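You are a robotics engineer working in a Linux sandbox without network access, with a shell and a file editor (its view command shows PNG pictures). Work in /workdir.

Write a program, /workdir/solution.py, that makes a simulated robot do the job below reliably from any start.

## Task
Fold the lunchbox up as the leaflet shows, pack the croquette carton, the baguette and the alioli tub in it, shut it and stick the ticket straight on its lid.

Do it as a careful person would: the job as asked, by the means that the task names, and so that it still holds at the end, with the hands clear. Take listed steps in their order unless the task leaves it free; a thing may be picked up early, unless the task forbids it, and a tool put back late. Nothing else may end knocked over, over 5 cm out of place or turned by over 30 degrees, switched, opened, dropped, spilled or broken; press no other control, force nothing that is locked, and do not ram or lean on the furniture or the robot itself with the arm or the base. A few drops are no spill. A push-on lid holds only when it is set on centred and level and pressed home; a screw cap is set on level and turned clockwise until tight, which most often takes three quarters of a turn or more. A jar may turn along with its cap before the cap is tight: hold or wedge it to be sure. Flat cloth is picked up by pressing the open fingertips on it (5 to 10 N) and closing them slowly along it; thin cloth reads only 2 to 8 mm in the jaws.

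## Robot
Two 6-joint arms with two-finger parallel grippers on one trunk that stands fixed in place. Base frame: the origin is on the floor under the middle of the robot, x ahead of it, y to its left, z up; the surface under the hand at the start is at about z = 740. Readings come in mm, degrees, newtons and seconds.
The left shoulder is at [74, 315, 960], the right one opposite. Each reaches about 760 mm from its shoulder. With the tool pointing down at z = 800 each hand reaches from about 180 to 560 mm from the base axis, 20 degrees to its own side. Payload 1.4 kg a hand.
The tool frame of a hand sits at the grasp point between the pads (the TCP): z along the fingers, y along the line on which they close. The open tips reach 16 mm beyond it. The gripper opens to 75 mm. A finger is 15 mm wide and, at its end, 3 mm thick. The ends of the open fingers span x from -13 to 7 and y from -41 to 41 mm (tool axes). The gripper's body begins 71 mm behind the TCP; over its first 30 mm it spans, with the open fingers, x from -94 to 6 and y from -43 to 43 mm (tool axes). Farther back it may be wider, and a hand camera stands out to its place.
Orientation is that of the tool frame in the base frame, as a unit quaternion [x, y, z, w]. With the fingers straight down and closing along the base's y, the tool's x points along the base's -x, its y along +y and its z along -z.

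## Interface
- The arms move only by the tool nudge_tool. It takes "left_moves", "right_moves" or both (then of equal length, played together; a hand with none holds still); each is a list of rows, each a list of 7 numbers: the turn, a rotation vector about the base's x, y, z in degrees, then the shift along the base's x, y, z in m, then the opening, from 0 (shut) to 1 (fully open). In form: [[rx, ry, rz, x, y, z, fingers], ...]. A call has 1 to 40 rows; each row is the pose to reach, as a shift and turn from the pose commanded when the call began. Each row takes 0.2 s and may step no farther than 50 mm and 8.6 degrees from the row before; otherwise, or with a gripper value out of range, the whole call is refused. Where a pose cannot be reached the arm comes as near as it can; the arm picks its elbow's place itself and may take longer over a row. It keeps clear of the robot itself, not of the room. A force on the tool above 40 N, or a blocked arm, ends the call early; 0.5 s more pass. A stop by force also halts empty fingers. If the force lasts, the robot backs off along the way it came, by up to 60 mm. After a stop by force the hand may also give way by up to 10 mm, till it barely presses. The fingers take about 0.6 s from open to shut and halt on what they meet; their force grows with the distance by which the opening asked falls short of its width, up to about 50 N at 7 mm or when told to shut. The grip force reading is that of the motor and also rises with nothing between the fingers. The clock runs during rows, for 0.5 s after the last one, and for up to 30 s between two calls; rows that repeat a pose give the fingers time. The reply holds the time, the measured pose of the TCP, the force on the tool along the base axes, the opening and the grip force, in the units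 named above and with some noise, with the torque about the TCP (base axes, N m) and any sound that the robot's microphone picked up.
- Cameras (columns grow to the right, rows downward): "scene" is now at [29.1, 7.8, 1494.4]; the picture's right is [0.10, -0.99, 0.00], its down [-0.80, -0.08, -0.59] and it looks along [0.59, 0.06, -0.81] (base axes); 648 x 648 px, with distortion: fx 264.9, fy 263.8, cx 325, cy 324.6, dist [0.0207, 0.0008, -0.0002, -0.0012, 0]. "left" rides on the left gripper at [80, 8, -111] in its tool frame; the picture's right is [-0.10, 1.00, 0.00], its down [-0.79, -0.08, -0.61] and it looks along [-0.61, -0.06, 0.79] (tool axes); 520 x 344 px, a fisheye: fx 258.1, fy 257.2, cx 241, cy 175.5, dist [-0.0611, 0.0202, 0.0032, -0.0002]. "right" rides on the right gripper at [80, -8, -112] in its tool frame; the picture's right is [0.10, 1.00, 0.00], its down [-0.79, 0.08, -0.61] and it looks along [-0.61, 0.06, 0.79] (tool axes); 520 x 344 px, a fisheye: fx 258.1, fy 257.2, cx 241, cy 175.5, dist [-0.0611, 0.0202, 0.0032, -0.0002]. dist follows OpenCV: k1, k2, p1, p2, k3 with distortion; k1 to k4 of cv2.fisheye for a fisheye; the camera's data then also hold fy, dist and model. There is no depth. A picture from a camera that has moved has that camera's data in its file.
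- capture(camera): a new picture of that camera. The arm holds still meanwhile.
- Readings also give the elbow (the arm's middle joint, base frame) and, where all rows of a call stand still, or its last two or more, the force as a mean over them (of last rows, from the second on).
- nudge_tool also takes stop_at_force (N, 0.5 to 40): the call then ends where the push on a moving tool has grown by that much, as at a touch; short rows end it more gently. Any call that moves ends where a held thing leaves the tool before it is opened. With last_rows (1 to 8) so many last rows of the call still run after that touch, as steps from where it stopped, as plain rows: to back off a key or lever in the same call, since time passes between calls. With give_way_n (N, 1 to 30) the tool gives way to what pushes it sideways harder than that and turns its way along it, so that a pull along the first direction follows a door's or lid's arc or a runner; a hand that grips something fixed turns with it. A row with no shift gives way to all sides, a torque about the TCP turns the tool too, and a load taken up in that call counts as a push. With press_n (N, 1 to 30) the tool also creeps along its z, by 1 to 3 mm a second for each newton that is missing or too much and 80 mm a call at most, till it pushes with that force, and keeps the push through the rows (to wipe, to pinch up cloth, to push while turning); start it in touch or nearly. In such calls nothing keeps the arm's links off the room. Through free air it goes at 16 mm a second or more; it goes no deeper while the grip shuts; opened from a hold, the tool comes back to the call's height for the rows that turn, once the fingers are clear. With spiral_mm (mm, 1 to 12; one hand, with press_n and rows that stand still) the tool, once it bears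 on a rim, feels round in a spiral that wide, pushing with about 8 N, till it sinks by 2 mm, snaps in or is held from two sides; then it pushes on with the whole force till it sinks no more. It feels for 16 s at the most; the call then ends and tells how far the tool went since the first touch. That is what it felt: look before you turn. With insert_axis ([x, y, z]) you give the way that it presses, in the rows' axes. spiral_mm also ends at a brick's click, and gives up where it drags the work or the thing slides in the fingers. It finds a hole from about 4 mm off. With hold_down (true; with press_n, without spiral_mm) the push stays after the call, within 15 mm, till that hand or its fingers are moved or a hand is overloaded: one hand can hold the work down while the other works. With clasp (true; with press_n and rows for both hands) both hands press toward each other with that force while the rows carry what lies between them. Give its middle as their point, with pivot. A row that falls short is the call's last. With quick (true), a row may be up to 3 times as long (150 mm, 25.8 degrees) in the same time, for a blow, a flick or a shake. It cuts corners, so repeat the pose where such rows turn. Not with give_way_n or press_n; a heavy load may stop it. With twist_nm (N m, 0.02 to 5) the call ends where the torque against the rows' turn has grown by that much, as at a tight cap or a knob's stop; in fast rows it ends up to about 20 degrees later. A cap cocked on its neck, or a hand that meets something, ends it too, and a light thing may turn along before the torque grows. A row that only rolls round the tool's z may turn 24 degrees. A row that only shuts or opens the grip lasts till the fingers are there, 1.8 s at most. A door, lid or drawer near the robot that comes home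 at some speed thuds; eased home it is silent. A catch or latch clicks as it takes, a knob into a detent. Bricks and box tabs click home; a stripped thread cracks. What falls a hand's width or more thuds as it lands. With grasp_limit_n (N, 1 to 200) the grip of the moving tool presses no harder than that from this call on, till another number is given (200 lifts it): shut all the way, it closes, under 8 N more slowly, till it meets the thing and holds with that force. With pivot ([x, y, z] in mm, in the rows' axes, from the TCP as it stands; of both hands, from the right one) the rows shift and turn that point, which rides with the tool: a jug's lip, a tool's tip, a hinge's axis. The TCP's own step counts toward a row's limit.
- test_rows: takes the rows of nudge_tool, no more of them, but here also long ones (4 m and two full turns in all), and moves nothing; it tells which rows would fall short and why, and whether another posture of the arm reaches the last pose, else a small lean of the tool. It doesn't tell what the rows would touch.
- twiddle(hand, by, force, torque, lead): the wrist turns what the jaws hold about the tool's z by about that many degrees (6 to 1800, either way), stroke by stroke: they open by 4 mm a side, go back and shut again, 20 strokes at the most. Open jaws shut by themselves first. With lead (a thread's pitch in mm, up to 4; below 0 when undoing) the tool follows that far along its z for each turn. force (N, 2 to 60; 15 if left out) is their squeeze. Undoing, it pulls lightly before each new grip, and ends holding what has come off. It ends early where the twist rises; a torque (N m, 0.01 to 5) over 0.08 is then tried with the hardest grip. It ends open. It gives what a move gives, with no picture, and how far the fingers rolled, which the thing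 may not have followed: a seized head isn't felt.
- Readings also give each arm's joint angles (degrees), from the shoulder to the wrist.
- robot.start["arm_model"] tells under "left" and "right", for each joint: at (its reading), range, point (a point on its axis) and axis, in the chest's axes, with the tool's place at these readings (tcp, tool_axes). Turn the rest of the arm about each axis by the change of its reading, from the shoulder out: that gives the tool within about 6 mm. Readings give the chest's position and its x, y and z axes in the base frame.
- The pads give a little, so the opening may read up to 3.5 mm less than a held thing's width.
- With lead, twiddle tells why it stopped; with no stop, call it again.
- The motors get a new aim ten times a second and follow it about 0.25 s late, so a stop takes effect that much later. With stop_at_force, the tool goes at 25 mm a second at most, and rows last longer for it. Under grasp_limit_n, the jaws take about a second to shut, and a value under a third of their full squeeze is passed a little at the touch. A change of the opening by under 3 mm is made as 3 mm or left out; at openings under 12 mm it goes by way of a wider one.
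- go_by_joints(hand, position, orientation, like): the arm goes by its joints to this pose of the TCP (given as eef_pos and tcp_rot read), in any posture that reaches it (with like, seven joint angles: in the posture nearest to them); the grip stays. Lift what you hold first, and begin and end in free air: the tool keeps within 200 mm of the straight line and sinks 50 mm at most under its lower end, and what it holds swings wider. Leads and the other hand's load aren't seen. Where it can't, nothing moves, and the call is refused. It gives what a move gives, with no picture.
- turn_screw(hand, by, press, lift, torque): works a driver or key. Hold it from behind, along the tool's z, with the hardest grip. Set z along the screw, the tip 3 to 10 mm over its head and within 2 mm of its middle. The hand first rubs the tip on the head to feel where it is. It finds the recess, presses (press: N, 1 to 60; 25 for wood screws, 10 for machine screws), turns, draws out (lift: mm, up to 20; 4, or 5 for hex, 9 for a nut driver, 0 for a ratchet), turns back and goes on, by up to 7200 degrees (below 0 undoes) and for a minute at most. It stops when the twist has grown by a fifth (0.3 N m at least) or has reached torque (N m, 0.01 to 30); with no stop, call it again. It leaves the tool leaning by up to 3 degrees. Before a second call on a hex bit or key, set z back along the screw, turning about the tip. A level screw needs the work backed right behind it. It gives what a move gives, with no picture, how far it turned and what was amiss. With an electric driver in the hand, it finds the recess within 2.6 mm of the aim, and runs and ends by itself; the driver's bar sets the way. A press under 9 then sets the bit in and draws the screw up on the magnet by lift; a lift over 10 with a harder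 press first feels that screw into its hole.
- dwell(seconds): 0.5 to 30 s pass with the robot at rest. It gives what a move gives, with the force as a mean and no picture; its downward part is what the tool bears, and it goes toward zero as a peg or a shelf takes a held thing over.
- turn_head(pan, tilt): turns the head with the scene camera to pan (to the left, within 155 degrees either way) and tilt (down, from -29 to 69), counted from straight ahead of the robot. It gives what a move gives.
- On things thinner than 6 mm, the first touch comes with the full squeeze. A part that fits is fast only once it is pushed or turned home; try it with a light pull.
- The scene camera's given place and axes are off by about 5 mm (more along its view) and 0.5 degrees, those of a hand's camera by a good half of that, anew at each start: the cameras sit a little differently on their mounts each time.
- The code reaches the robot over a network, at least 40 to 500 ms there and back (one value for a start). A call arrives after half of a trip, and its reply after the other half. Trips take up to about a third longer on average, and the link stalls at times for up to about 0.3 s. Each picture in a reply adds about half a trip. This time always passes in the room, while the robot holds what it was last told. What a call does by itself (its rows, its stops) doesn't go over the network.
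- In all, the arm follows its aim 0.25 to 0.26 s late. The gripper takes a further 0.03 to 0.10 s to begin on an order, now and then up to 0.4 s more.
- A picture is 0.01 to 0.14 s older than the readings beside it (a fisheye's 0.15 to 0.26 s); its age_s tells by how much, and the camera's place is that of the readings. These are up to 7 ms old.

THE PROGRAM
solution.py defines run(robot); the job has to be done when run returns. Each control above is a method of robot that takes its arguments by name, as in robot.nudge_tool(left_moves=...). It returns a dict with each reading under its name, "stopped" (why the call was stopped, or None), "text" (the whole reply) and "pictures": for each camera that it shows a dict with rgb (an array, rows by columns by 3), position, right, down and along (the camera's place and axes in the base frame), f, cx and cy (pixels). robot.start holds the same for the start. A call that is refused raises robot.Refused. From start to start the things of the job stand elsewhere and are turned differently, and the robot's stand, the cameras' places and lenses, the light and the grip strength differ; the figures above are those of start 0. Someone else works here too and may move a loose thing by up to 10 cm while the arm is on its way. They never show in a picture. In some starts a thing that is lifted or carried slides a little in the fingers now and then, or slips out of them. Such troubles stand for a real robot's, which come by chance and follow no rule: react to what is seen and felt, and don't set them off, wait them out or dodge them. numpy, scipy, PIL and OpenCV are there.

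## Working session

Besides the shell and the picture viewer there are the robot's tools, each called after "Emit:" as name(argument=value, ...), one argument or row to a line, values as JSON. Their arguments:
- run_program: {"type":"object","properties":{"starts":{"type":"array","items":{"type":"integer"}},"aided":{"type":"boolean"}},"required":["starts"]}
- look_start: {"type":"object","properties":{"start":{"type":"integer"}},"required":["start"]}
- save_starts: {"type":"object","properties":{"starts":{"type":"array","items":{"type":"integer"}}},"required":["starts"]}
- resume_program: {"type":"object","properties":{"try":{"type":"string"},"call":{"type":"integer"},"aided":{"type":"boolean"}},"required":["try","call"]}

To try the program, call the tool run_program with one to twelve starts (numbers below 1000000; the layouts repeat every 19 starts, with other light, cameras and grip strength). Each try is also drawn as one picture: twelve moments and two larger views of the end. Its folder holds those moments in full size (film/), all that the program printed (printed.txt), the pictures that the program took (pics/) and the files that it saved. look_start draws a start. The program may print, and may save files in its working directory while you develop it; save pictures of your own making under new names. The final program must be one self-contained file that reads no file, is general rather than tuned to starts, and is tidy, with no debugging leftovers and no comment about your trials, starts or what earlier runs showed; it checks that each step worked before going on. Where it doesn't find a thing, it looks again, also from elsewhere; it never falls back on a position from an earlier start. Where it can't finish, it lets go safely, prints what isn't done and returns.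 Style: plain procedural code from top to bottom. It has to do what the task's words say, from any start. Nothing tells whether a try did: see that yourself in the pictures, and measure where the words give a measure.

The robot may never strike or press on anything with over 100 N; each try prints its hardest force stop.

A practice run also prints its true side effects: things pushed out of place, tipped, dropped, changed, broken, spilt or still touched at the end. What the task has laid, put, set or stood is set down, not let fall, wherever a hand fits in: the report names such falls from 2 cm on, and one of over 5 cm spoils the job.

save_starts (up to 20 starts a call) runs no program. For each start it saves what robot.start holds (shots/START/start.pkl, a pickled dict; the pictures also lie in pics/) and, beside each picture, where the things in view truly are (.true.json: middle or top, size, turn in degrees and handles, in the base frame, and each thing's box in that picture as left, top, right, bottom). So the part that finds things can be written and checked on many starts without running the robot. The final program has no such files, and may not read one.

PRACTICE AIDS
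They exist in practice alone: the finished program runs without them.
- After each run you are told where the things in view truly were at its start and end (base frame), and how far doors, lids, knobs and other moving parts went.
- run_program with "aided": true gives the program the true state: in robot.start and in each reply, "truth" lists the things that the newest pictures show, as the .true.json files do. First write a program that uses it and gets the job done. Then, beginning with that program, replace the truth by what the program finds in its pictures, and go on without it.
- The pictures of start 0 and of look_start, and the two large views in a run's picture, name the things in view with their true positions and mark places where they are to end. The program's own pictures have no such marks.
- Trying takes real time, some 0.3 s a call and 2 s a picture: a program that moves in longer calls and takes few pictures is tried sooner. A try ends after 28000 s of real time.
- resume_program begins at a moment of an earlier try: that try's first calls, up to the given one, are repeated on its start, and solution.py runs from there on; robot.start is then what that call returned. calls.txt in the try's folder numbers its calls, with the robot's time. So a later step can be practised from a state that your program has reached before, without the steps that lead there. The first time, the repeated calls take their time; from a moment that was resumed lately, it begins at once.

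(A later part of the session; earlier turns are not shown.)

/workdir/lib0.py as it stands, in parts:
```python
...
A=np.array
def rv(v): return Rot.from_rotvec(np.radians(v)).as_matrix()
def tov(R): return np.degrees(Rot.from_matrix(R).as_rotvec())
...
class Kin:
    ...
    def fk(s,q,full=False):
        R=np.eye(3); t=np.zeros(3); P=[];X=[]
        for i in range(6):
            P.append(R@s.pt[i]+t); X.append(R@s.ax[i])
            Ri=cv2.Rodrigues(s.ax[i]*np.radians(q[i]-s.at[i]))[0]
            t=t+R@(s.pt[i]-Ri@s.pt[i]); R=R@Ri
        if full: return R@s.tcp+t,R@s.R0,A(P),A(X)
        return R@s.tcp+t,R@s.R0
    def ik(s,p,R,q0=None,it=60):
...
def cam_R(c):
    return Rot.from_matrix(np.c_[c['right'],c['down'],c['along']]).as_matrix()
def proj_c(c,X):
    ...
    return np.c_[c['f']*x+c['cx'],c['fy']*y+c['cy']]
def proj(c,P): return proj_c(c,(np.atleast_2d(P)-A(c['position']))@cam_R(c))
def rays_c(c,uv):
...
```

Emit:
run_program(
  starts=[5],
  aided=true,
)

```text
start 5: the program ran to its end; ended at 267 s after 278 calls; force stops 0; side effects: none; picture: runs/005_start5/film.png
truly, at the start (base frame, mm): lunchbox middle [352.0, 15.0, 741.0], turned -94.0 degrees; croquette carton middle [649.0, 225.0, 756.0], turned -86.0 degrees; lunchbox inside top [356.0, 14.0, 743.0], turned -94.0 degrees; baguette middle [661.0, 354.0, 755.0], turned 151.0 degrees; alioli tub middle [465.0, 390.0, 762.0], turned 42.0 degrees; ticket middle [598.0, -298.0, 815.0], turned -98.0 degrees; lunchbox left inner wall middle [365.0, 218.0, 741.0], turned to 0.0 degrees (shut 90.0, open 0.0); lunchbox right front ear middle [252.0, -107.0, 741.0], turned to -0.0 degrees (shut 90.0, open 0.0); lunchbox left wall top middle [363.0, 184.0, 741.0],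 turned to 0.0 degrees (shut 90.0, open 0.0); lunchbox left outer wall middle [361.0, 149.0, 741.0], turned to 0.0 degrees (shut 90.0, open 0.0); lunchbox front wall middle [260.0, 21.0, 741.0], turned to 0.0 degrees (shut 90.0, open 0.0); lunchbox right outer wall middle [343.0, -120.0, 741.0], turned to 0.0 degrees (shut 90.0, open 0.0); lunchbox right wall top middle [341.0, -155.0, 741.0], turned to 0.0 degrees (shut 90.0, open 0.0); lunchbox left back ear middle [452.0, 136.0, 741.0], turned to 0.0 degrees (shut 90.0, open 0.0); lunchbox left front ear middle [269.0, 148.0, 741.0], turned to -0.0 degrees (shut 90.0, open 0.0); lunchbox right inner wall middle [339.0, -189.0, 741.0], turned to 0.0 degrees (shut 90.0, open 0.0)
truly, at the end (base frame, mm): lunchbox middle [352.0, 15.0, 741.0], turned -94.0 degrees; croquette carton middle [649.0, 225.0, 756.0], turned -86.0 degrees; lunchbox inside top [356.0, 14.0, 743.0], turned -94.0 degrees; baguette middle [661.0, 354.0, 755.0], turned 151.0 degrees; alioli tub middle [465.0, 390.0, 762.0], turned 42.0 degrees; ticket middle [598.0, -298.0, 815.0], turned -98.0 degrees; lunchbox left inner wall middle [365.0, 218.0, 741.0], turned to 0.0 degrees (shut 90.0, open 0.0); lunchbox right inner wall middle [339.0, -189.0, 741.0], turned to 0.0 degrees (shut 90.0, open 0.0); lunchbox left wall top middle [363.0, 184.0, 741.0], turned to 0.0 degrees (shut 90.0, open 0.0); lunchbox left front ear middle [269.0, 148.0, 741.0], turned to -0.0 degrees (shut 90.0, open 0.0); lunchbox right wall top middle [341.0, -155.0, 741.0], turned to 0.0 degrees (shut 90.0, open 0.0); lunchbox left outer wall middle [361.0, 149.0, 741.0], turned to 0.0 degrees (shut 90.0, open 0.0); lunchbox right front ear middle [252.0, -107.0,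 741.0], turned to -0.0 degrees (shut 90.0, open 0.0); lunchbox right outer wall middle [343.0, -120.0, 741.0], turned to 0.0 degrees (shut 90.0, open 0.0); lunchbox left back ear middle [452.0, 136.0, 741.0], turned to 0.0 degrees (shut 90.0, open 0.0); lunchbox right back ear middle [435.0, -118.0, 741.0], turned to 0.0 degrees (shut 90.0, open 0.0)
truly, parts that move: lunchbox left inner wall turns from 90 (shut) to 0 (open) degrees: 0 at the start, 0 to 0 on the way, 0 at the end; lunchbox right front ear turns from 90 (shut) to 0 (open) degrees: -0 at the start, -0 to -0 on the way, -0 at the end; lunchbox left wall top turns from 90 (shut) to 0 (open) degrees: 0 at the start, 0 to 0 on the way, 0 at the end; lunchbox left outer wall turns from 90 (shut) to 0 (open) degrees: 0 at the start, 0 to 0 on the way, 0 at the end; lunchbox front wall turns from 90 (shut) to 0 (open) degrees: 0 at the start, 0 to 0 on the way, 0 at the end; lunchbox right outer wall turns from 90 (shut) to 0 (open) degrees: 0 at the start, 0 to 0 on the way, 0 at the end; lunchbox right wall top turns from 90 (shut) to 0 (open) degrees: 0 at the start, 0 to 0 on the way, 0 at the end; lunchbox left back ear turns from 90 (shut) to 0 (open) degrees: 0 at the start, 0 to 0 on the way, 0 at the end
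```

```bash
cd /workdir; ls runs/005_start5; cat > tmp/t.py <<'E'
exec(open('lib0.py').read())
import pickle
log,pics,start=pickle.load(open('runs/005_start5/cal.pkl','rb'))
K={h:Kin(start,h) for h in ('left','right')}
for h in ('right',):
  qp=None
  for tag,cmd,r in log:
    if tag.startswith(h) and ('step' not in tag or tag[-1] in '02'):
        q=A(r[h+'_joint angles'])[J]; qc,e=K[h].ik(*cmd[h],q)
        p=A(r[h+'_eef_pos']); qr,_=K[h].ik(p,Rot.from_quat(r[h+'_tcp_rot']).as_matrix(),q)
        if 'dwell' in tag: 
            if len(pics)%1==0: pass
        print(tag[5:],'dq',qc-qp if qp is not None else '','err',q-qc,'dp',p-cmd[h][0],'F',r[h+'_contact_force'])
        qp=qc
E
python3 tmp/t.py | awk 'NR<=14 || (NR>32 && NR%2==0)'
```

```text
cal.pkl
calls.txt
film
film.png
pics
printed.txt
solution.py
 dq  err [-0.3 -1.2  1.4 -0.3  1.1 -2. ] dp [-0.5 -7.   1.7] F [-3.6, -0.8, 0.1]
dwell dq [ 0. -0.  0. -0.  0.  0.] err [-0.1 -1.1  0.9 -0.3  0.8 -0.7] dp [ 0.6 -3.   3.4] F [-4.3, -2.4, 0.8]
 dq [  -7.8  -16.5   11.1    9.   -15.1 -109.4] err [ 0.3  1.9 -1.  -1.   1.2  3.1] dp [ 3.6  1.8 -9.1] F [4.9, 1.4, 0.3]
dwell dq [-0.  0. -0.  0. -0. -0.] err [ 0.2  1.9 -0.9 -0.4  0.7  0.3] dp [ 3.1  1.1 -8.8] F [4.4, 1.4, -0.3]
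 dq [ 12.9  19.9 -39.    4.5  22.4  97.8] err [-0.2 -1.2  0.7 -1.1 -1.  -1.8] dp [2.7 0.8 7.7] F [-6.4, -4.4, -1.1]
dwell dq [-0.  0. -0.  0. -0. -0.] err [-0.2 -1.   0.2 -0.1 -0.6 -0.7] dp [ 0.8 -0.4  7.2] F [-6.7, -4.5, -1.6]
 dq [  1.9 -19.4  52.4 -24.1   5.8   6.3] err [-0.4  2.2 -1.   2.  -0.8 -0.8] dp [-6.  -5.3 -8.9] F [3.7, 1.6, -0.4]
dwell dq [ 0. -0.  0. -0.  0.  0.] err [-0.3  1.7 -0.8  0.5 -0.5 -0.4] dp [-0.4 -1.4 -7.1] F [3.7, 2.0, -0.8]
 dq [  0.1   6.3 -15.1   0.9  -1.6 -65. ] err [-0.2 -1.3  1.4 -0.4  0.8  2.5] dp [-2.3 -3.8  3.3] F [-3.0, -2.9, 1.0]
dwell dq [-0.  0. -0.  0.  0. -0.] err [-0.2 -1.3  1.4 -0.4  0.6  0.5] dp [-1.1 -4.2  3.4] F [-3.2, -3.2, 0.0]
 dq [-10.  -25.7  15.4   8.9   5.7  29.3] err [ 0.4  1.2 -1.1 -1.1 -0.8 -1.9] dp [ 7.2  6.6 -0.8] F [2.8, 1.2, 1.9]
dwell dq [ 0.  0.  0. -0. -0.  0.] err [ 0.3  1.1 -1.  -0.4 -0.7 -0.7] dp [ 4.3  5.3 -1.2] F [2.8, 1.9, 0.1]
 dq [ 20.4  26.1 -21.7   2.7  12.2 -39.2] err [-0.1 -1.3  1.3 -0.8 -1.2  2.2] dp [-4.2  0.8  1.8] F [-3.0, -2.5, -0.9]
dwell dq [ 0. -0.  0. -0. -0. -0.] err [-0.1 -1.   1.  -0.4 -0.7  0.8] dp [-2.7 -0.3  2.8] F [-3.6, -5.0, 0.3]
step0 dq [-0.2  0.5 -0.9  0.4  0.  -0.2] err [ 0.4 -1.4  1.5 -1.   0.5  0.6] dp [-1.5  0.6  2.8] F [-3.9, -1.9, 0.5]
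step0 dq [-0.2  0.5 -0.9  0.4 -0.  -0.2] err [ 0.4 -1.6  1.7 -1.2  0.5  0.7] dp [-1.6  0.3  3.6] F [-4.1, -2.6, 0.0]
step0 dq [-0.2  0.5 -0.9  0.4 -0.  -0.2] err [ 0.4 -1.6  1.5 -0.9  0.5  0.7] dp [-1.7  0.9  4. ] F [-3.8, -2.5, 0.2]
step0 dq [ 0.2 -0.5  0.9 -0.4  0.   0.2] err [ 0.1 -0.4 -0.4 -0.2  0.5  0.3] dp [4.3 1.7 3.6] F [2.2, 1.4, 0.8]
step0 dq [ 0.2 -0.5  0.9 -0.4 -0.   0.2] err [-0.2  0.6 -0.2  0.3  0.5 -0.2] dp [ 0.7 -3.  -3.2] F [3.6, 1.4, -0.7]
step0 dq [ 0.2 -0.5  0.9 -0.3 -0.   0.2] err [-0.4  1.6 -0.6  0.4  0.5 -0.6] dp [ 1.2 -4.4 -7.9] F [3.5, 1.7, 0.2]
step0 dq [ 0.2 -0.5  0.8 -0.3 -0.   0.2] err [-0.5  1.5 -0.8  0.6  0.5 -0.7] dp [ 1.7 -4.4 -6.7] F [3.8, 2.3, -1.5]
step0 dq [ 0.3 -0.5  0.8 -0.3  0.   0.3] err [-0.5  1.6 -0.9  0.6  0.5 -0.8] dp [ 2.1 -4.9 -6.9] F [4.5, 1.8, -1.3]
step0 dq [ 0.3 -0.5  0.8 -0.3  0.   0.3] err [-0.5  1.6 -0.6  0.3  0.5 -0.7] dp [ 1.8 -4.8 -7.1] F [3.9, 2.1, -0.3]
step0 dq [-0.3  0.5 -0.8  0.3  0.  -0.3] err [-0.1  0.6  1.1 -0.3  0.5 -0.2] dp [-3.9 -5.5 -7.4] F [-1.1, 0.0, -0.7]
step0 dq [-0.2  0.5 -0.8  0.3  0.  -0.2] err [ 0.1 -0.4  1.3 -0.8  0.5  0.2] dp [-2.9 -2.2 -3.2] F [-2.6, -1.6, 0.2]
step0 dq [-0.2  0.5 -0.8  0.3 -0.  -0.2] err [ 0.3 -1.4  1.4 -0.8  0.5  0.6] dp [-2.   0.3  3. ] F [-3.0, -1.5, 1.5]
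step2 dq [-0.  -0.2 -0.3  0.6 -0.  -0. ] err [-0.4 -0.   0.9 -0.6  0.5 -0.5] dp [ 0.3 -4.3 -3.4] F [-2.4, -1.7, -0.4]
step2 dq [-0.  -0.2 -0.3  0.6 -0.  -0. ] err [-0.4  0.5  0.9 -0.6  0.5 -0.5] dp [-1.1 -5.3 -6.6] F [-1.8, -1.3, -1.7]
step2 dq [-0.  -0.2 -0.3  0.6 -0.   0. ] err [-0.3  0.8  1.2 -0.8  0.5 -0.4] dp [ -2.5  -5.9 -10.1] F [-0.7, -1.6, -1.7]
step2 dq [ 0.   0.2  0.3 -0.6  0.  -0. ] err [-0.3  0.5  0.5  0.3  0.5 -0.4] dp [-2.4 -5.9 -4.6] F [-1.9, -0.6, -0.3]
step2 dq [-0.   0.3  0.3 -0.6  0.   0. ] err [-0.3 -0.  -0.   0.4  0.5 -0.4] dp [ 0.6 -3.8  0.4] F [-1.1, -0.8, 1.4]
step2 dq [ 0.   0.3  0.3 -0.6 -0.   0. ] err [-0.3 -0.6 -0.6  0.6  0.5 -0.4] dp [ 4.1 -1.6  5.4] F [0.1, -0.2, 1.4]
step2 dq [ 0.   0.3  0.3 -0.6  0.   0. ] err [-0.3 -1.  -0.7  0.6  0.5 -0.4] dp [ 5.3 -0.4  8.7] F [0.3, -0.5, 0.9]
step2 dq [-0.   0.3  0.3 -0.6  0.  -0. ] err [-0.3 -1.2 -0.8  0.6  0.5 -0.4] dp [ 6.3  0.7 10.1] F [0.9, 0.3, 1.8]
step2 dq [-0.   0.3  0.2 -0.5 -0.  -0. ] err [-0.3 -1.3 -0.6  0.5  0.5 -0.4] dp [ 5.9  0.3 10.4] F [0.1, 0.3, 1.9]
step2 dq [-0.  -0.3 -0.3  0.5 -0.  -0. ] err [-0.3 -0.7 -0.1 -0.5  0.5 -0.4] dp [5.7 0.1 4.5] F [-0.7, -0.9, 0.5]
step2 dq [ 0.  -0.3 -0.3  0.5 -0.  -0. ] err [-0.3 -0.2  0.3 -0.7  0.5 -0.4] dp [ 3.  -2.  -0.9] F [-1.0, -0.8, 0.8]
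step2 dq [-0.  -0.3 -0.3  0.6 -0.  -0. ] err [-0.3  0.3  0.9 -0.8  0.5 -0.4] dp [-0.4 -4.5 -5.8] F [-0.4, -0.4, -0.2]
```

```bash
cd /workdir; cat > boxm.py <<'E'
TABLE=740.0; CARD=3.0
def _mirror(pts): return [(u,-v) for u,v in pts[::-1]]
def _sym(half): return half+_mirror(half)
PANELS={}
def _add(name,parent,point,axis,poly): PANELS[name]=dict(parent=parent,point=A([*point,0.]),axis=A([*axis,0.]),poly=A([(u,v,0.) for u,v in poly]))
_add('base',None,(0,0),(1,0),_sym([(-61.5,103.2),(61.5,103.2)]))
_add('front','base',(-61.5,0),(0,1),_sym([(-113.5,0.01),(-116.5,7.5),(-124.5,11),(-124.5,99.8),(-61.5,99.8)]))
_add('back','base',(61.5,0),(0,-1),_sym([(61.5,99.8),(124.5,99.8)]))
_add('lid','back',(124.5,0),(0,-1),_sym([(124.5,91.7),(244.5,91.7)]))
_add('tuck','lid',(244.5,0),(0,-1),_sym([(244.5,88),(284,87),(294,83),(300,72)]))
for _s,_n in ((1,'L'),(-1,'R')):
    _m=(lambda p:p) if _s>0 else _mirror
    _add('fear'+_n,'front',(0,_s*99.8),(_s,0),_m([(-122,99.8),(-121,135),(-108,157),(-64,157),(-64,99.8)]))
    _add('bear'+_n,'back',(0,_s*99.8),(_s,0),_m([(64,99.8),(64,157),(108,157),(121,135),(122,99.8)]))
    _add('outer'+_n,'base',(0,_s*103.2),(_s,0),_m([(-61.5,103.2),(-61.5,166.3),(61.5,166.3),(61.5,103.2)]))
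    _add('top'+_n,'outer'+_n,(0,_s*166.3),(_s,0),_m([(-60,166.3),(-60,173.1),(60,173.1),(60,166.3)]))
    _add('inner'+_n,'top'+_n,(0,_s*173.1),(_s,0),_m([(-58,173.1),(-57,235),(57,235),(58,173.1)]))
    _add('wing'+_n,'lid',(0,_s*91.7),(_s,0),_m([(126,91.7),(130,105),(140,119),(156,133),(180,146),(215,147),(222,145),(240,91.7)]))
def panel_frames(ang):
    F={}
    for n,P in PANELS.items():
        if P['parent'] is None: F[n]=(np.eye(3),np.zeros(3)); continue
        R0,t0=F[P['parent']]; R=rv(P['axis']*ang.get(n,0.))
        F[n]=(R0@R,t0+R0@(P['point']-R@P['point']))
    return F
E
cat > tmp/t.py <<'E'
exec(open('lib0.py').read()); exec(open('boxm.py').read())
import pickle
log,pics,start=pickle.load(open('runs/005_start5/cal.pkl','rb'))
T={t['name']:t for t in start['truth']}
c=A([352,15,743.]); Rb=rv([0,0,-3.7])
ims=[]
for h,p,l in pics[1:33:3]:
    im=p['rgb'][...,::-1].copy()
    for n,P in PANELS.items():
        poly=P['poly']; pts=np.vstack([np.linspace(a,b,8) for a,b in zip(poly,np.roll(poly,-1,0))])
        cv2.polylines(im,[(proj(p,pts@Rb.T+c)*16).astype(np.int32)],True,(255,0,0),1,cv2.LINE_AA,4)
    ims.append(im[::-1,::-1])
cv2.imwrite('tmp/a.png',np.vstack([np.hstack(ims[i:i+3]) for i in (0,3,6)]))
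E
python3 tmp/t.py
```

```text
(no output)
```

View /workdir/tmp/a.png

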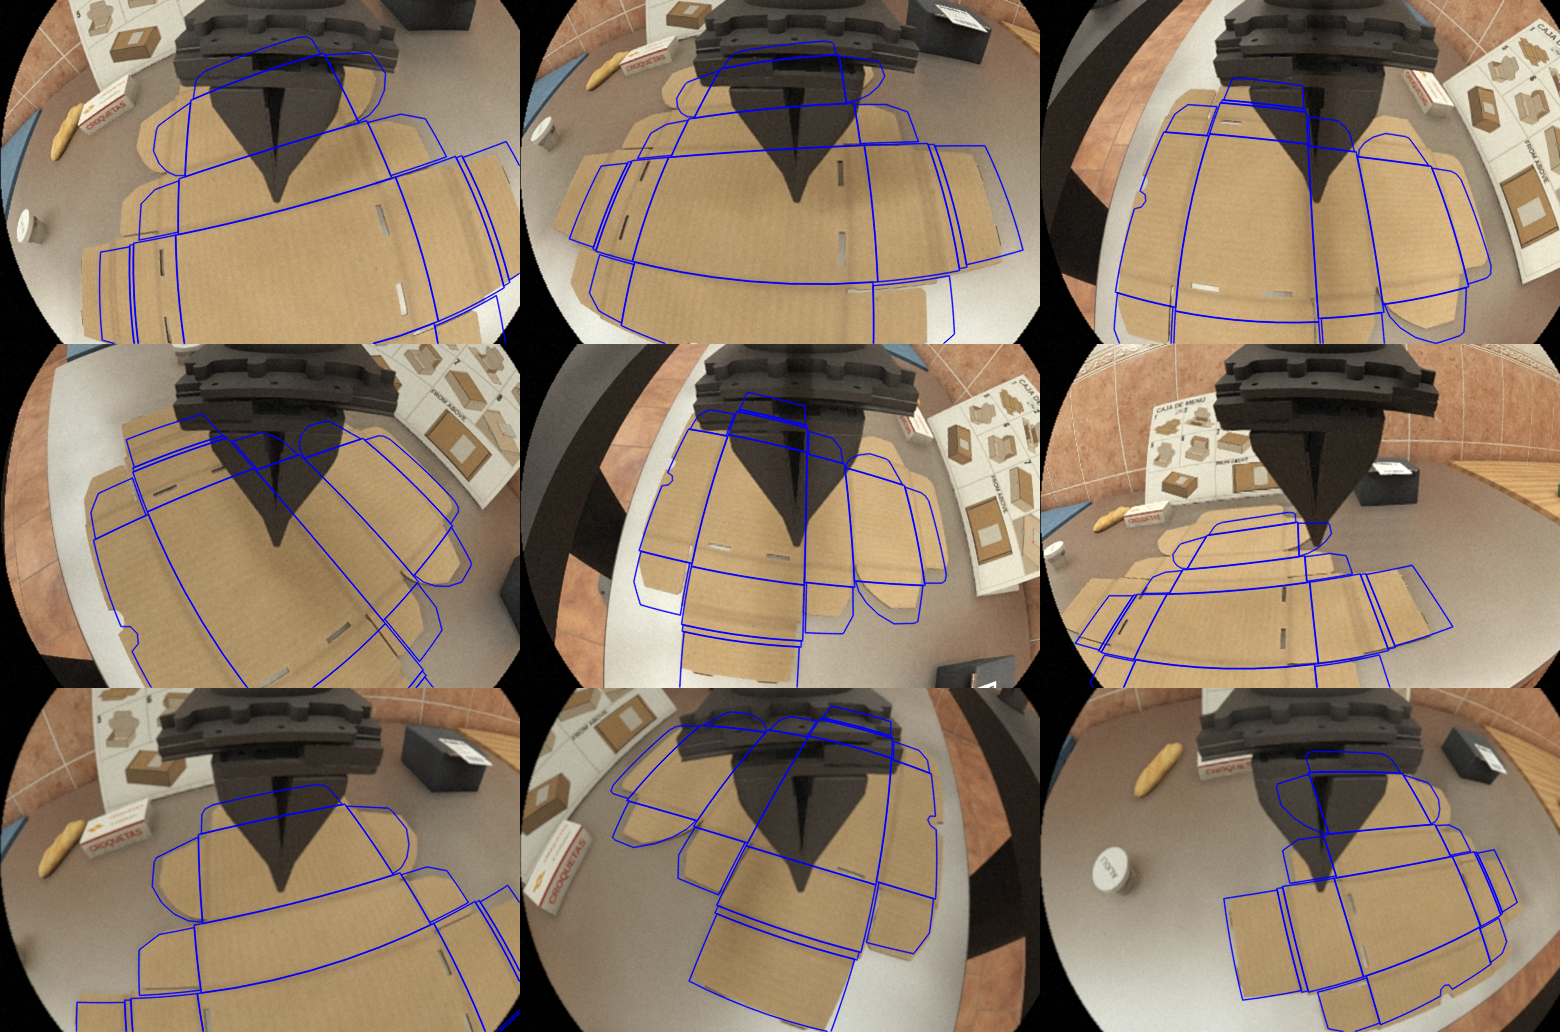

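```bash
cd /workdir; cat > tmp/fit0.py <<'E'
exec(open('lib0.py').read()); exec(open('boxm.py').read())
import pickle
from scipy.ndimage import map_coordinates
def flat_outline(step=6):
    sc=4; m=np.zeros((520*sc,520*sc),np.uint8)
    for P in PANELS.values(): cv2.fillPoly(m,[((P['poly'][:,:2]+[180,260])*sc*16).astype(np.int32)],1,8,4)
    m=cv2.morphologyEx(m,cv2.MORPH_CLOSE,np.ones((21,21)))
    pts=[];nrm=[]
    for P in PANELS.values():
        for a,b in zip(P['poly'],np.roll(P['poly'],-1,0)):
            L=np.linalg.norm(b-a)
            if L<8: continue
            t=(b-a)/L; n=A([t[1],-t[0],0])
            k=max(1,int(L/step))
            for s in (np.arange(k)+.5)/k:
                p=a+(b-a)*s
                ins=lambda d:m[int((p[1]+d*n[1]+260)*sc),int((p[0]+d*n[0]+180)*sc)]
                if ins(2) and not ins(-2) and not ins(-6): pts.append(p);nrm.append(-n)
                elif ins(-2) and not ins(2) and not ins(6): pts.append(p);nrm.append(n)
    return A(pts),A(nrm)
OP,ON=flat_outline()
def feats(c):
    im=cv2.GaussianBlur(c['rgb'].astype(np.float32),(0,0),0.7)+3
    ch=np.log(im[...,1]/im[...,2])
    dark=im.max(2)<85
    dark=cv2.dilate(dark.astype(np.uint8),np.ones((5,5)))
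    return ch,dark
def match(c,F,Rc,pc,P,N,rng):
    ch,dark=F
    uv=proj_c(c,(P-pc)@Rc); T=np.cross(N,[0,0,1]); t=proj_c(c,(P+T-pc)@Rc)-uv; t/=np.linalg.norm(t,axis=1)[:,None]
    n=np.c_[t[:,1],-t[:,0]]; n*=np.sign(((proj_c(c,(P+N-pc)@Rc)-uv)*n).sum(1))[:,None]
    s=np.arange(-rng-3,rng+3.1,0.5); X=uv[:,None]+s[None,:,None]*n[:,None]
    v=map_coordinates(ch,[X[...,1],X[...,0]],order=1,cval=0); d=map_coordinates(dark,[X[...,1],X[...,0]],order=0,cval=1)
    g=(v[:,:-4]-v[:,4:])*(1-np.maximum(d[:,:-4],d[:,4:]))*(v[:,:-4]<0.55); sm=s[2:-2]
    k=np.argmax(g*np.exp(-0.5*(sm/(rng*1.2))**2),1); i=np.arange(len(k)); k=np.clip(k,2,len(sm)-3)
    w=np.clip(A([g[i,k+j] for j in range(-2,3)])-0.6*g[i,k],0,9)+1e-9
    off=sm[k]+0.5*(w*np.arange(-2,3)[:,None]).sum(0)/w.sum(0)
    ok=(g[i,k]>0.07)&(d[:,len(s)//2]==0)
    return ok,uv+n*off[:,None],n
def fit_cam(c,P,N,R0,p0,ranges=(35,25,15,8,4,3,3)):
    F=feats(c); x=np.zeros(6)
    for rng in ranges:
        ok,U,n=match(c,F,rv(x[:3])@R0,p0+x[3:],P,N,rng)
        f=lambda x:np.r_[((proj_c(c,(P[ok]-p0-x[3:])@(rv(x[:3])@R0))-U[ok])*n[ok]).sum(1),x[:3]/10,x[3:]/(30 if rng<10 else 2)]
        r=least_squares(f,x,loss='cauchy',f_scale=max(0.5,rng/6)); x=r.x
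    return x,ok,r.fun[:-6]
if __name__=='__main__':
    log,pics,start=pickle.load(open('runs/005_start5/cal.pkl','rb'))
    # box pose from all truth points
    T={t['name']:t for t in start['truth']}
    c=A([352,15,743.]); Rb=rv([0,0,-3.7])
    P=OP@Rb.T+c; N=ON@Rb.T; out=[]; res=[[] for _ in OP]
    for h,p,l in pics:
        R0=cam_R(p); p0=A(p['position'])
        x,ok,r=fit_cam(p,P,N,R0,p0)
        Rc=rv(x[:3])@R0; pc=p0+x[3:]
        print(h,'rot',x[:3],'in cam',x[:3]@R0,'pos',x[3:],ok.sum(),'med %.2f'%np.median(abs(r)))
        out.append((h,p,l,Rc,pc))
    pickle.dump((out,start),open('tmp/calfit.pkl','wb'))
    # mean rectified picture
    sc=3
    U,V=np.meshgrid(np.arange(315,-140,-1/sc),np.arange(250,-10,-1/sc),indexing='ij')
    S=0;W=0
    for h,p,l,Rc,pc in out[1:]:
      for sg in (1,-1):
        X=np.c_[U.ravel(),sg*V.ravel(),0*U.ravel()]@Rb.T+c
        uv=proj_c(p,(X-pc)@Rc).astype(np.float32); mx,my=uv[:,0].reshape(U.shape),uv[:,1].reshape(U.shape)
        im=cv2.remap(p['rgb'],mx,my,cv2.INTER_CUBIC).astype(float); ok=cv2.remap(cv2.erode(1-feats(p)[1],np.ones((9,9))),mx,my,cv2.INTER_NEAREST)
        d=np.linalg.norm(X-pc,axis=1).reshape(U.shape); w=ok*((pc[2]-743)/d)**2*(200/d)**5
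        S=S+im*w[...,None]; W=W+w
    m=(S/(W[...,None]+1e-9)); m=np.clip((m-90)*1.9,0,255).astype(np.uint8)[...,::-1].copy()
    for P in PANELS.values():
        for q in P['poly']: cv2.circle(m,(int(round((250-q[1])*sc)),int(round((315-q[0])*sc))),2,(255,0,0),-1)
    for u in range(-130,311,10):
        cv2.line(m,(0,(315-u)*sc),(8,(315-u)*sc),(0,0,255)); 
        if u%20==0: cv2.putText(m,str(u),(10,(315-u)*sc+4),0,0.4,(0,0,255))
    for v in range(0,251,10):
        cv2.line(m,((250-v)*sc,0),((250-v)*sc,8),(0,0,255)); 
        if v%20==0: cv2.putText(m,str(v),((250-v)*sc-10,20),0,0.4,(0,0,255))
    cv2.imwrite('tmp/a.png',m)
E
python3 tmp/fit0.py
```

```text
scene rot [ 0.2 -0.2  0.1] in cam [ 0.3 -0.2  0. ] pos [-9.8  0.7  3.9] 192 med 0.20
right rot [-3.7  2.4  0.7] in cam [ 1.7 -3.5 -2.2] pos [ 8.8 -3.   1.3] 103 med 0.42
right rot [-3.5  2.8  1.3] in cam [3.6 1.5 2.5] pos [10.9 -1.   4.5] 147 med 0.22
right rot [-3.9  2.3  0.3] in cam [ 2.7 -2.9 -2.1] pos [ 7.7 -5.6  0.2] 97 med 0.43
right rot [-4.   2.8  0.6] in cam [ 2.8 -3.  -2.6] pos [ 9.9 -6.1  2.3] 108 med 0.46
right rot [-4.2  2.4  0.6] in cam [ 4.9  0.7 -0.1] pos [11.2 -6.1  7. ] 121 med 0.24
right rot [-3.7  2.5  0.7] in cam [ 3.9 -0.9 -2.1] pos [ 3.8 -1.2  6.6] 142 med 0.35
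right rot [-4.7  2.2  0.5] in cam [ 4.6  2.3 -0.3] pos [13.8 -1.7  7.9] 91 med 0.21
right rot [-3.9  2.1  0.4] in cam [ 3.1 -1.6 -2.8] pos [ 4.5 -4.5 -0.2] 108 med 0.36
right rot [-4.9  1.9  0.3] in cam [ 5.   1.5 -0.6] pos [12.2 -8.6  5.6] 83 med 0.17
right rot [-4.1  1.7  1. ] in cam [ 4.  -0.  -2.2] pos [11.9 -2.7  6.6] 94 med 0.34
right rot [-2.9  3.1  1.2] in cam [ 3.  -2.4 -2.1] pos [11.  -2.3  6.4] 145 med 0.22
right rot [-3.2  2.3  0.9] in cam [ 3.7 -1.3 -1. ] pos [11.4 -0.4 11.4] 171 med 0.41
right rot [-5.3  1.8  0.5] in cam [ 5.   2.5 -0.8] pos [10.1  2.7 10.1] 123 med 0.41
right rot [-4.   2.3  0.8] in cam [4.4 1.5 0.4] pos [ 7.8 -2.4  7.5] 137 med 0.30
right rot [-3.3  2.6  1.3] in cam [ 4.1  0.3 -1.4] pos [12.5  1.6 10.5] 173 med 0.27
right rot [-3.9  2.   0.3] in cam [ 1.4 -1.5 -3.8] pos [  9.9 -11.1  -4.7] 52 med 0.50
left rot [ 0.1 -2.5  3.3] in cam [-1.3  3.3 -2.1] pos [ -0.8 -10.8  -3.4] 48 med 0.33
left rot [0.9 0.3 3.5] in cam [ 0.3  3.2 -1.6] pos [-10.8  -6.4   6.2] 108 med 0.29
left rot [ 0.6 -0.5  3.5] in cam [-0.   2.9 -2.1] pos [-0.2 -6.1  1.1] 77 med 0.42
left rot [ 0.8 -1.1  3.4] in cam [ 0.3  3.  -2. ] pos [-3.1 -9.9  0.5] 71 med 0.49
left rot [-1.   0.7  3.1] in cam [ 0.8  2.  -2.6] pos [-2.5 -4.  -0.3] 59 med 0.40
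left rot [ 0.8 -1.6  3.4] in cam [ 0.2  3.3 -2. ] pos [-8.5 -3.4  5.6] 131 med 0.41
left rot [ 1.7 -0.6  3.2] in cam [ 0.5  3.1 -1.9] pos [-4.5 -4.   4.7] 105 med 0.38
left rot [ 0.5 -0.   3.3] in cam [-0.4  2.8 -1.8] pos [-0.1 -7.8  2.1] 91 med 0.43
left rot [1.8 0.4 3.2] in cam [ 0.3  3.  -2.1] pos [ 2.2 -6.8  6.1] 162 med 0.22
left rot [1.7 1.3 3.2] in cam [ 1.2  2.2 -2.9] pos [-6.2  1.9  7.1] 140 med 0.44
left rot [-0.2 -0.2  3.2] in cam [ 0.9  1.8 -2.5] pos [-7.6 -1.5  4.1] 158 med 0.41
left rot [-0.7  0.7  2.9] in cam [ 0.4  1.9 -2.4] pos [-3.6 -0.7  1.2] 65 med 0.28
left rot [1.3 0.1 3.3] in cam [ 0.2  3.  -1.9] pos [-5.9 -4.6  7.4] 151 med 0.24
left rot [ 0.3 -1.4  3.5] in cam [-0.7  3.4 -1.6] pos [-3.  -9.5  1.1] 51 med 0.38
left rot [ 1.5 -0.3  3.1] in cam [-0.4  3.  -1.8] pos [ 2.9 -8.1  2.4] 114 med 0.44
left rot [1.5 0.  3.6] in cam [ 0.2  3.4 -1.9] pos [-8.5 -1.9  5.3] 81 med 0.15
```

View /workdir/tmp/a.png

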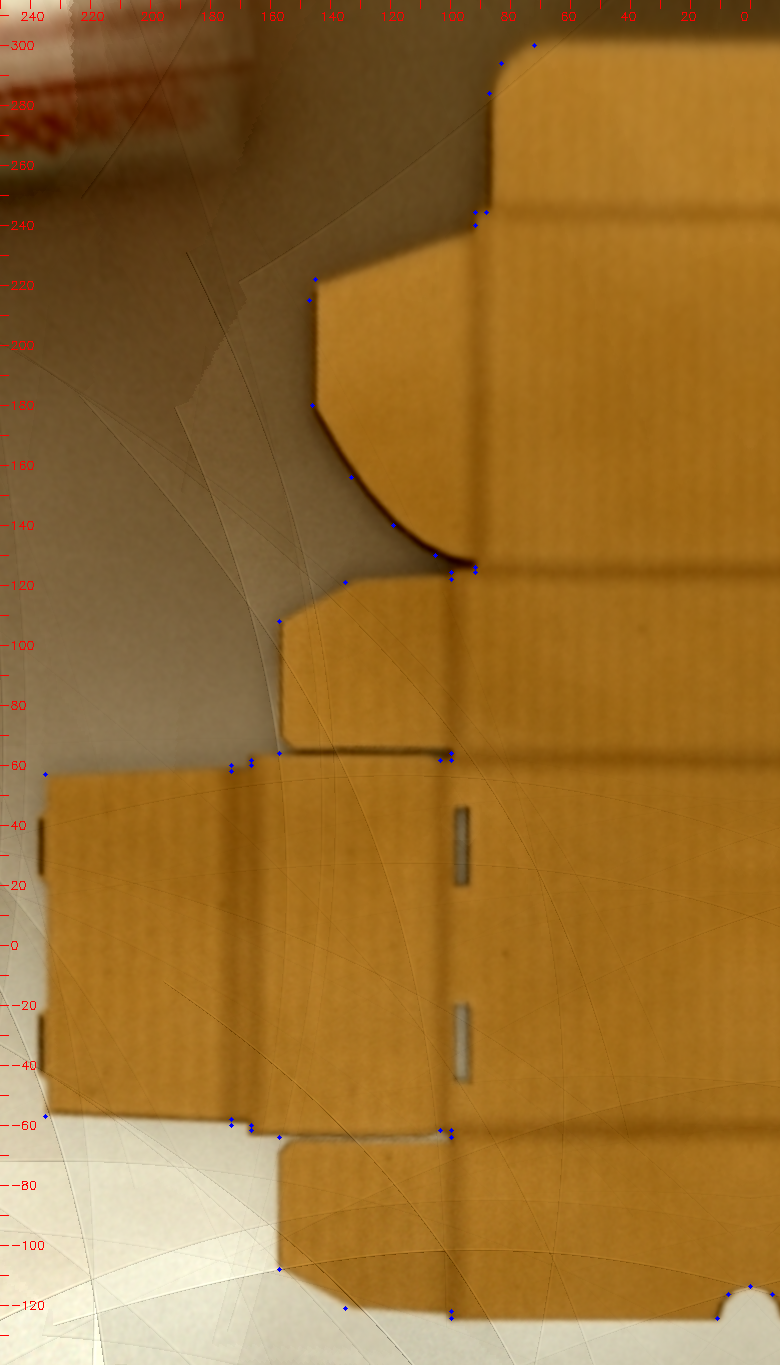

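```bash
cd /workdir; python3 - <<'E'
s=open('boxm.py').read()
s=s.replace("[(244.5,88),(284,87),(294,83),(300,72)]","[(244.5,86),(281,86),(291,83.3),(298.3,76),(301,66)]")
s=s.replace("[(-122,99.8),(-121,135),(-108,157),(-64,157),(-64,99.8)]","[(-123.5,99.8),(-121.5,134),(-108,156.5),(-69,156.5),(-65,152.5),(-65,99.8)]")
s=s.replace("[(64,99.8),(64,157),(108,157),(121,135),(122,99.8)]","[(65,99.8),(65,152.5),(69,156.5),(108,156.5),(121.5,134),(123.5,99.8)]")
s=s.replace("[(-61.5,103.2),(-61.5,166.3),(61.5,166.3),(61.5,103.2)]","[(-63,103.2),(-63,166.3),(63,166.3),(63,103.2)]")
s=s.replace("[(-58,173.1),(-57,235),(57,235),(58,173.1)]","[(-59,173.1),(-56.5,234.3),(56.5,234.3),(59,173.1)]")
s=s.replace("[(126,91.7),(130,105),(140,119),(156,133),(180,146),(215,147),(222,145),(240,91.7)]","[(127,91.7),(131,105),(141,119),(157,132),(179,144.7),(220,144.7),(238,91.7)]")
open('boxm.py','w').write(s)
E
python3 tmp/fit0.py >/dev/null; cat > tmp/t.py <<'E'
exec(open('lib0.py').read())
import pickle
np.set_printoptions(precision=2)
out,start=pickle.load(open('tmp/calfit.pkl','rb'))
for h in ('right','left'):
    K=Kin(start,h); D=[]
    for hh,p,l,Rc,pc in out:
        if hh!=h: continue
        r=l[2]; pt=A(r[h+'_eef_pos']); Rt=Rot.from_quat(r[h+'_tcp_rot']).as_matrix()
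        q=A(r[h+'_joint angles'])[J]
        pf,Rf=K.fk(q)
        D.append((q,pt,Rt,(A(p['position'])-pt)@Rt,Rt.T@cam_R(p),Rc,pc,pf-pt,tov(Rf@Rt.T)))
    print(h,'fk err',np.abs([d[7] for d in D]).max(0),np.abs([d[8] for d in D]).max(0),'mount',np.mean([d[3] for d in D],0),np.std([d[3] for d in D],0))
    mp=np.mean([d[3] for d in D],0); mR=Rot.from_matrix([d[4] for d in D]).mean().as_matrix()
    def grav(q):
        p,R,P,X=K.fk(q,True)
        ms=[(1.2,(P[1]+P[2])/2,2),(1.0,(P[2]+P[3])/2,3),(0.45,P[3]*.3+P[4]*.7,4),(0.4,P[5],5),(0.7,p+R@[-40,0,-90],6)]
        return A([sum(np.cross(c-P[j],[0,0,-9.81e-3*m])@X[j] for m,c,k in ms if k>j) for j in range(6)])
    G=[grav(d[0]) for d in D]
    if h=='right': print(A(G)[:5])
    def res(x,mode):
        o=[]
        for d,g in zip(D,G):
            q=d[0]+x[:6]
            if 'g' in mode: q=q+x[18:24]*g
            if 'b' in mode: q=q+x[24:30]*np.tanh(g/0.1)
            p,R=K.fk(q)
            Rc=R@rv(x[6:9])@mR; pc=p+R@(mp+x[9:12])
            if 'B' in mode:
                Rb=rv(x[12:15]); pc=Rb@(pc-K.pt[0])+K.pt[0]+x[15:18]; Rc=Rb@Rc
            tip=A([0,0,180.])
            o+=[tov(d[5]@Rc.T)*4,d[6]+d[5]@tip-pc-Rc@tip]
        return np.r_[np.concatenate(o),x[:6]/3,x[6:9]/0.4,x[9:12]/3,x[12:15]/0.5,x[15:18]/3,x[18:24]/1,x[24:30]/1]
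    for mode in ('','g','b','gb','B','gB','gbB'):
        r=least_squares(res,np.zeros(30),args=(mode,),loss='soft_l1'); e=r.fun[:-30].reshape(-1,6)
        print(mode,'rms rot',np.sqrt((e[:,:3]**2).mean(0))/4,'pos',np.sqrt((e[:,3:]**2).mean(0)),'off',r.x[:6],'mount',r.x[6:12],'B',r.x[12:18] if 'B' in mode else '','g',r.x[18:24] if 'g' in mode else '','b',r.x[24:30] if 'b' in mode else '')
E
python3 tmp/t.py
```

```text
right fk err [0.41 0.36 0.61] [0.12 0.11 0.16] mount [  80.29   -7.01 -111.16] [0.12 0.19 0.1 ]
[[ 0.   10.96  4.94  0.24  0.22 -0.01]
 [ 0.    9.51  4.93  0.11  0.34 -0.01]
 [ 0.   11.99  5.63  0.56  0.15 -0.01]
 [ 0.    9.17  4.55  0.25  0.09 -0.  ]
 [ 0.   10.21  5.22  0.52  0.07 -0.  ]]
 rms rot [0.29 0.61 0.33] pos [3.24 3.59 4.12] off [-0.43  2.26 -3.53  4.97  2.02 -1.34] mount [-0.11  0.52  0.01 -3.64 -0.75  0.18] B  g  b 
g rms rot [0.48 0.67 0.33] pos [2.72 3.1  2.56] off [-0.26  3.18 -5.82  5.02  1.96 -1.16] mount [-0.09  0.62  0.04 -3.   -1.78  1.94] B  g [ 0.   -0.1   0.37  0.84 -0.26 -0.14] b 
b rms rot [0.36 0.47 0.32] pos [3.02 3.15 4.09] off [-0.34  1.78 -3.35  4.86  1.93 -1.26] mount [-0.03  0.63  0.03 -3.95 -1.35  2.45] B  g  b [ 0.    0.17 -0.26  0.59  0.   -1.27]
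gb rms rot [0.47 0.65 0.31] pos [2.7  3.06 2.59] off [-0.25  3.15 -5.72  4.86  1.93 -1.16] mount [-0.09  0.69  0.05 -3.24 -2.04  1.34] B  g [ 0.   -0.12  0.44  0.07 -0.08 -0.09] b [-0.    0.25 -0.31  0.36 -0.08 -1.88]
B rms rot [0.24 0.45 0.27] pos [1.5  1.39 1.26] off [ 0.24 -0.56  0.57  3.32  1.07 -0.63] mount [-0.16  0.19  0.05 -1.02 -1.76 -4.34] B [-1.31 -0.06  0.01 15.54  4.46 -1.05] g  b 
gB rms rot [0.26 0.37 0.27] pos [1.5  1.28 1.26] off [ 0.21 -1.94  1.26  3.91  1.13 -0.66] mount [-0.13  0.19  0.05 -1.22 -1.79 -2.44] B [-1.29  0.11  0.01 15.83  5.05 -3.61] g [ 0.    0.07 -0.18  0.71  0.22 -0.06] b 
gbB rms rot [0.25 0.37 0.27] pos [1.51 1.25 1.29] off [ 0.19 -1.63  1.16  3.83  1.14 -0.69] mount [-0.13  0.22  0.05 -1.23 -1.8  -2.33] B [-1.22  0.04  0.   15.73  5.28 -3.21] g [ 0.    0.07 -0.17  0.57 -0.22 -0.04] b [-0.   -0.16  0.12  0.08  0.13 -0.5 ]
left fk err [0.56 0.32 0.63] [0.11 0.13 0.11] mount [  80.93    8.45 -111.13] [0.14 0.22 0.15]
 rms rot [0.33 0.68 0.39] pos [2.42 1.44 1.49] off [ 0.    0.93 -0.99  0.58  0.96  3.39] mount [-0.36 -0.32  0.04  0.45 -2.66 -4.89] B  g  b 
g rms rot [0.36 0.56 0.39] pos [2.5  1.45 1.39] off [ 0.08 -0.11 -0.47  0.57  1.05  3.48] mount [-0.29 -0.23  0.03  0.22 -2.45 -3.55] B  g [-0.    0.08 -0.09  0.64  0.29  0.03] b 
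b rms rot [0.33 0.65 0.39] pos [2.36 1.52 1.5 ] off [ 0.01  0.76 -0.97  0.68  0.98  3.41] mount [-0.34 -0.3   0.04  0.48 -2.79 -4.05] B  g  b [-0.    0.08 -0.1   0.13  0.03  0.27]
gb rms rot [0.37 0.53 0.38] pos [2.59 1.45 1.37] off [ 0.06 -0.17 -0.41  0.61  1.02  3.47] mount [-0.3  -0.22  0.03  0.29 -2.51 -3.22] B  g [ 0.    0.08 -0.11  0.93 -0.28  0.02] b [ 0.   -0.02 -0.05 -0.1   0.18  0.22]
B rms rot [0.35 0.69 0.35] pos [2.26 1.15 1.14] off [-0.19  0.78 -0.17 -0.17  0.24  3.23] mount [-0.23 -0.28  0.01  0.04 -1.52 -4.31] B [ 0.79 -0.38  0.    0.24 -1.28  3.59] g  b 
gB rms rot [0.38 0.56 0.36] pos [2.2  1.23 1.04] off [-0.05 -1.43  0.96 -0.16  0.4   3.37] mount [-0.17 -0.26  0.01 -0.11 -1.44 -2.72] B [ 0.7  -0.42  0.    2.85 -2.24  1.75] g [ 0.    0.13 -0.07  0.53  0.54  0.08] b 
gbB rms rot [0.38 0.54 0.34] pos [2.24 1.22 1.  ] off [-0.16 -1.31  1.   -0.14  0.32  3.28] mount [-0.15 -0.26  0.01  0.05 -1.43 -2.11] B [ 0.73 -0.51  0.    2.58 -2.81  2.  ] g [-0.    0.13 -0.1   0.64 -0.54  0.06] b [ 0.   -0.14  0.11 -0.    0.32  0.77]
```

```bash
cd /workdir; cat > tmp/t.py <<'E'
exec(open('lib0.py').read())
import pickle
np.set_printoptions(precision=2)
log,pics,start=pickle.load(open('runs/005_start5/cal.pkl','rb'))
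K={h:Kin(start,h) for h in ('left','right')}
for h in K:
  E=[];T=[];Q=[];Ed=[]
  for tag,cmd,r in log:
    if tag.startswith(h) and ('step' in tag or 'dwell' in tag):
        q=A(r[h+'_joint angles'])[J]; qc,e=K[h].ik(*cmd[h],q)
        p,R,P,X=K[h].fk(q,True)
        tau=np.cross(X,p-P)@A(r[h+'_contact_force'])/1000+X@A(r[h+'_moment'])
        E.append(np.radians(q-qc));T.append(tau)
        if 'dwell' in tag: Ed.append(q-qc); Q.append(q)
  E=A(E);T=A(T)
  for j in range(6):
      k=np.polyfit(E[:,j],T[:,j],1); print(h,j,'kp',k,'res',np.std(T[:,j]-np.polyval(k,E[:,j])).round(3),'dwell errs',np.sort(A(Ed)[:,j]).round(1))
E
python3 tmp/t.py
```

```text
left 0 kp [21.53  0.03] res 0.198 dwell errs [-0.5 -0.4 -0.3 -0.3 -0.3 -0.2 -0.2 -0.1 -0.1 -0.1  0.   0.2  0.2  0.2  0.3  0.3]
left 1 kp [-9.12  0.11] res 0.427 dwell errs [-1.5 -1.3 -1.  -1.  -1.  -1.  -0.9  0.4  1.4  1.4  1.4  1.4  1.5  1.5  1.8  1.9]
left 2 kp [65.29  0.37] res 0.406 dwell errs [-1.4 -0.9 -0.9 -0.9 -0.8 -0.8 -0.7 -0.6 -0.2 -0.1  0.5  0.7  0.9  1.   1.   1.6]
left 3 kp [-36.34   0.19] res 0.578 dwell errs [-1.  -1.  -0.8 -0.5 -0.5 -0.5 -0.3 -0.2  0.5  0.5  0.6  0.6  0.9  1.1  1.1  1.4]
left 4 kp [ 4.89 -0.01] res 0.1 dwell errs [-1.  -0.9 -0.9 -0.8 -0.8 -0.7  0.5  0.5  0.6  0.6  0.7  0.7  0.8  0.8  0.8  0.8]
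left 5 kp [5.53 0.01] res 0.074 dwell errs [-1.  -0.9 -0.9 -0.7 -0.6 -0.6 -0.6 -0.6  0.2  0.3  0.4  0.4  0.5  0.5  0.6  0.6]
right 0 kp [11.5  -0.01] res 0.241 dwell errs [-0.4 -0.3 -0.3 -0.3 -0.2 -0.2 -0.2 -0.1 -0.1  0.1  0.2  0.3  0.3  0.4  0.4  0.7]
right 1 kp [-9.63  0.08] res 0.422 dwell errs [-1.3 -1.3 -1.2 -1.1 -1.  -1.  -0.9 -0.8  0.7  0.7  0.9  1.1  1.2  1.5  1.7  1.9]
right 2 kp [63.26 -0.11] res 0.497 dwell errs [-1.  -0.9 -0.9 -0.9 -0.8 -0.7 -0.5 -0.2  0.2  0.8  0.8  0.9  1.   1.   1.1  1.4]
right 3 kp [-55.93  -0.05] res 0.539 dwell errs [-0.7 -0.6 -0.5 -0.4 -0.4 -0.4 -0.4 -0.3 -0.3 -0.1  0.2  0.2  0.5  0.5  0.6  1.1]
right 4 kp [4.77 0.01] res 0.105 dwell errs [-1.1 -0.9 -0.9 -0.7 -0.7 -0.6 -0.6 -0.5 -0.5 -0.5  0.6  0.6  0.7  0.8  0.8  0.9]
right 5 kp [ 3.88 -0.01] res 0.086 dwell errs [-0.8 -0.8 -0.7 -0.7 -0.7 -0.7 -0.5 -0.5 -0.4  0.3  0.5  0.5  0.5  0.5  0.6  0.8]
```

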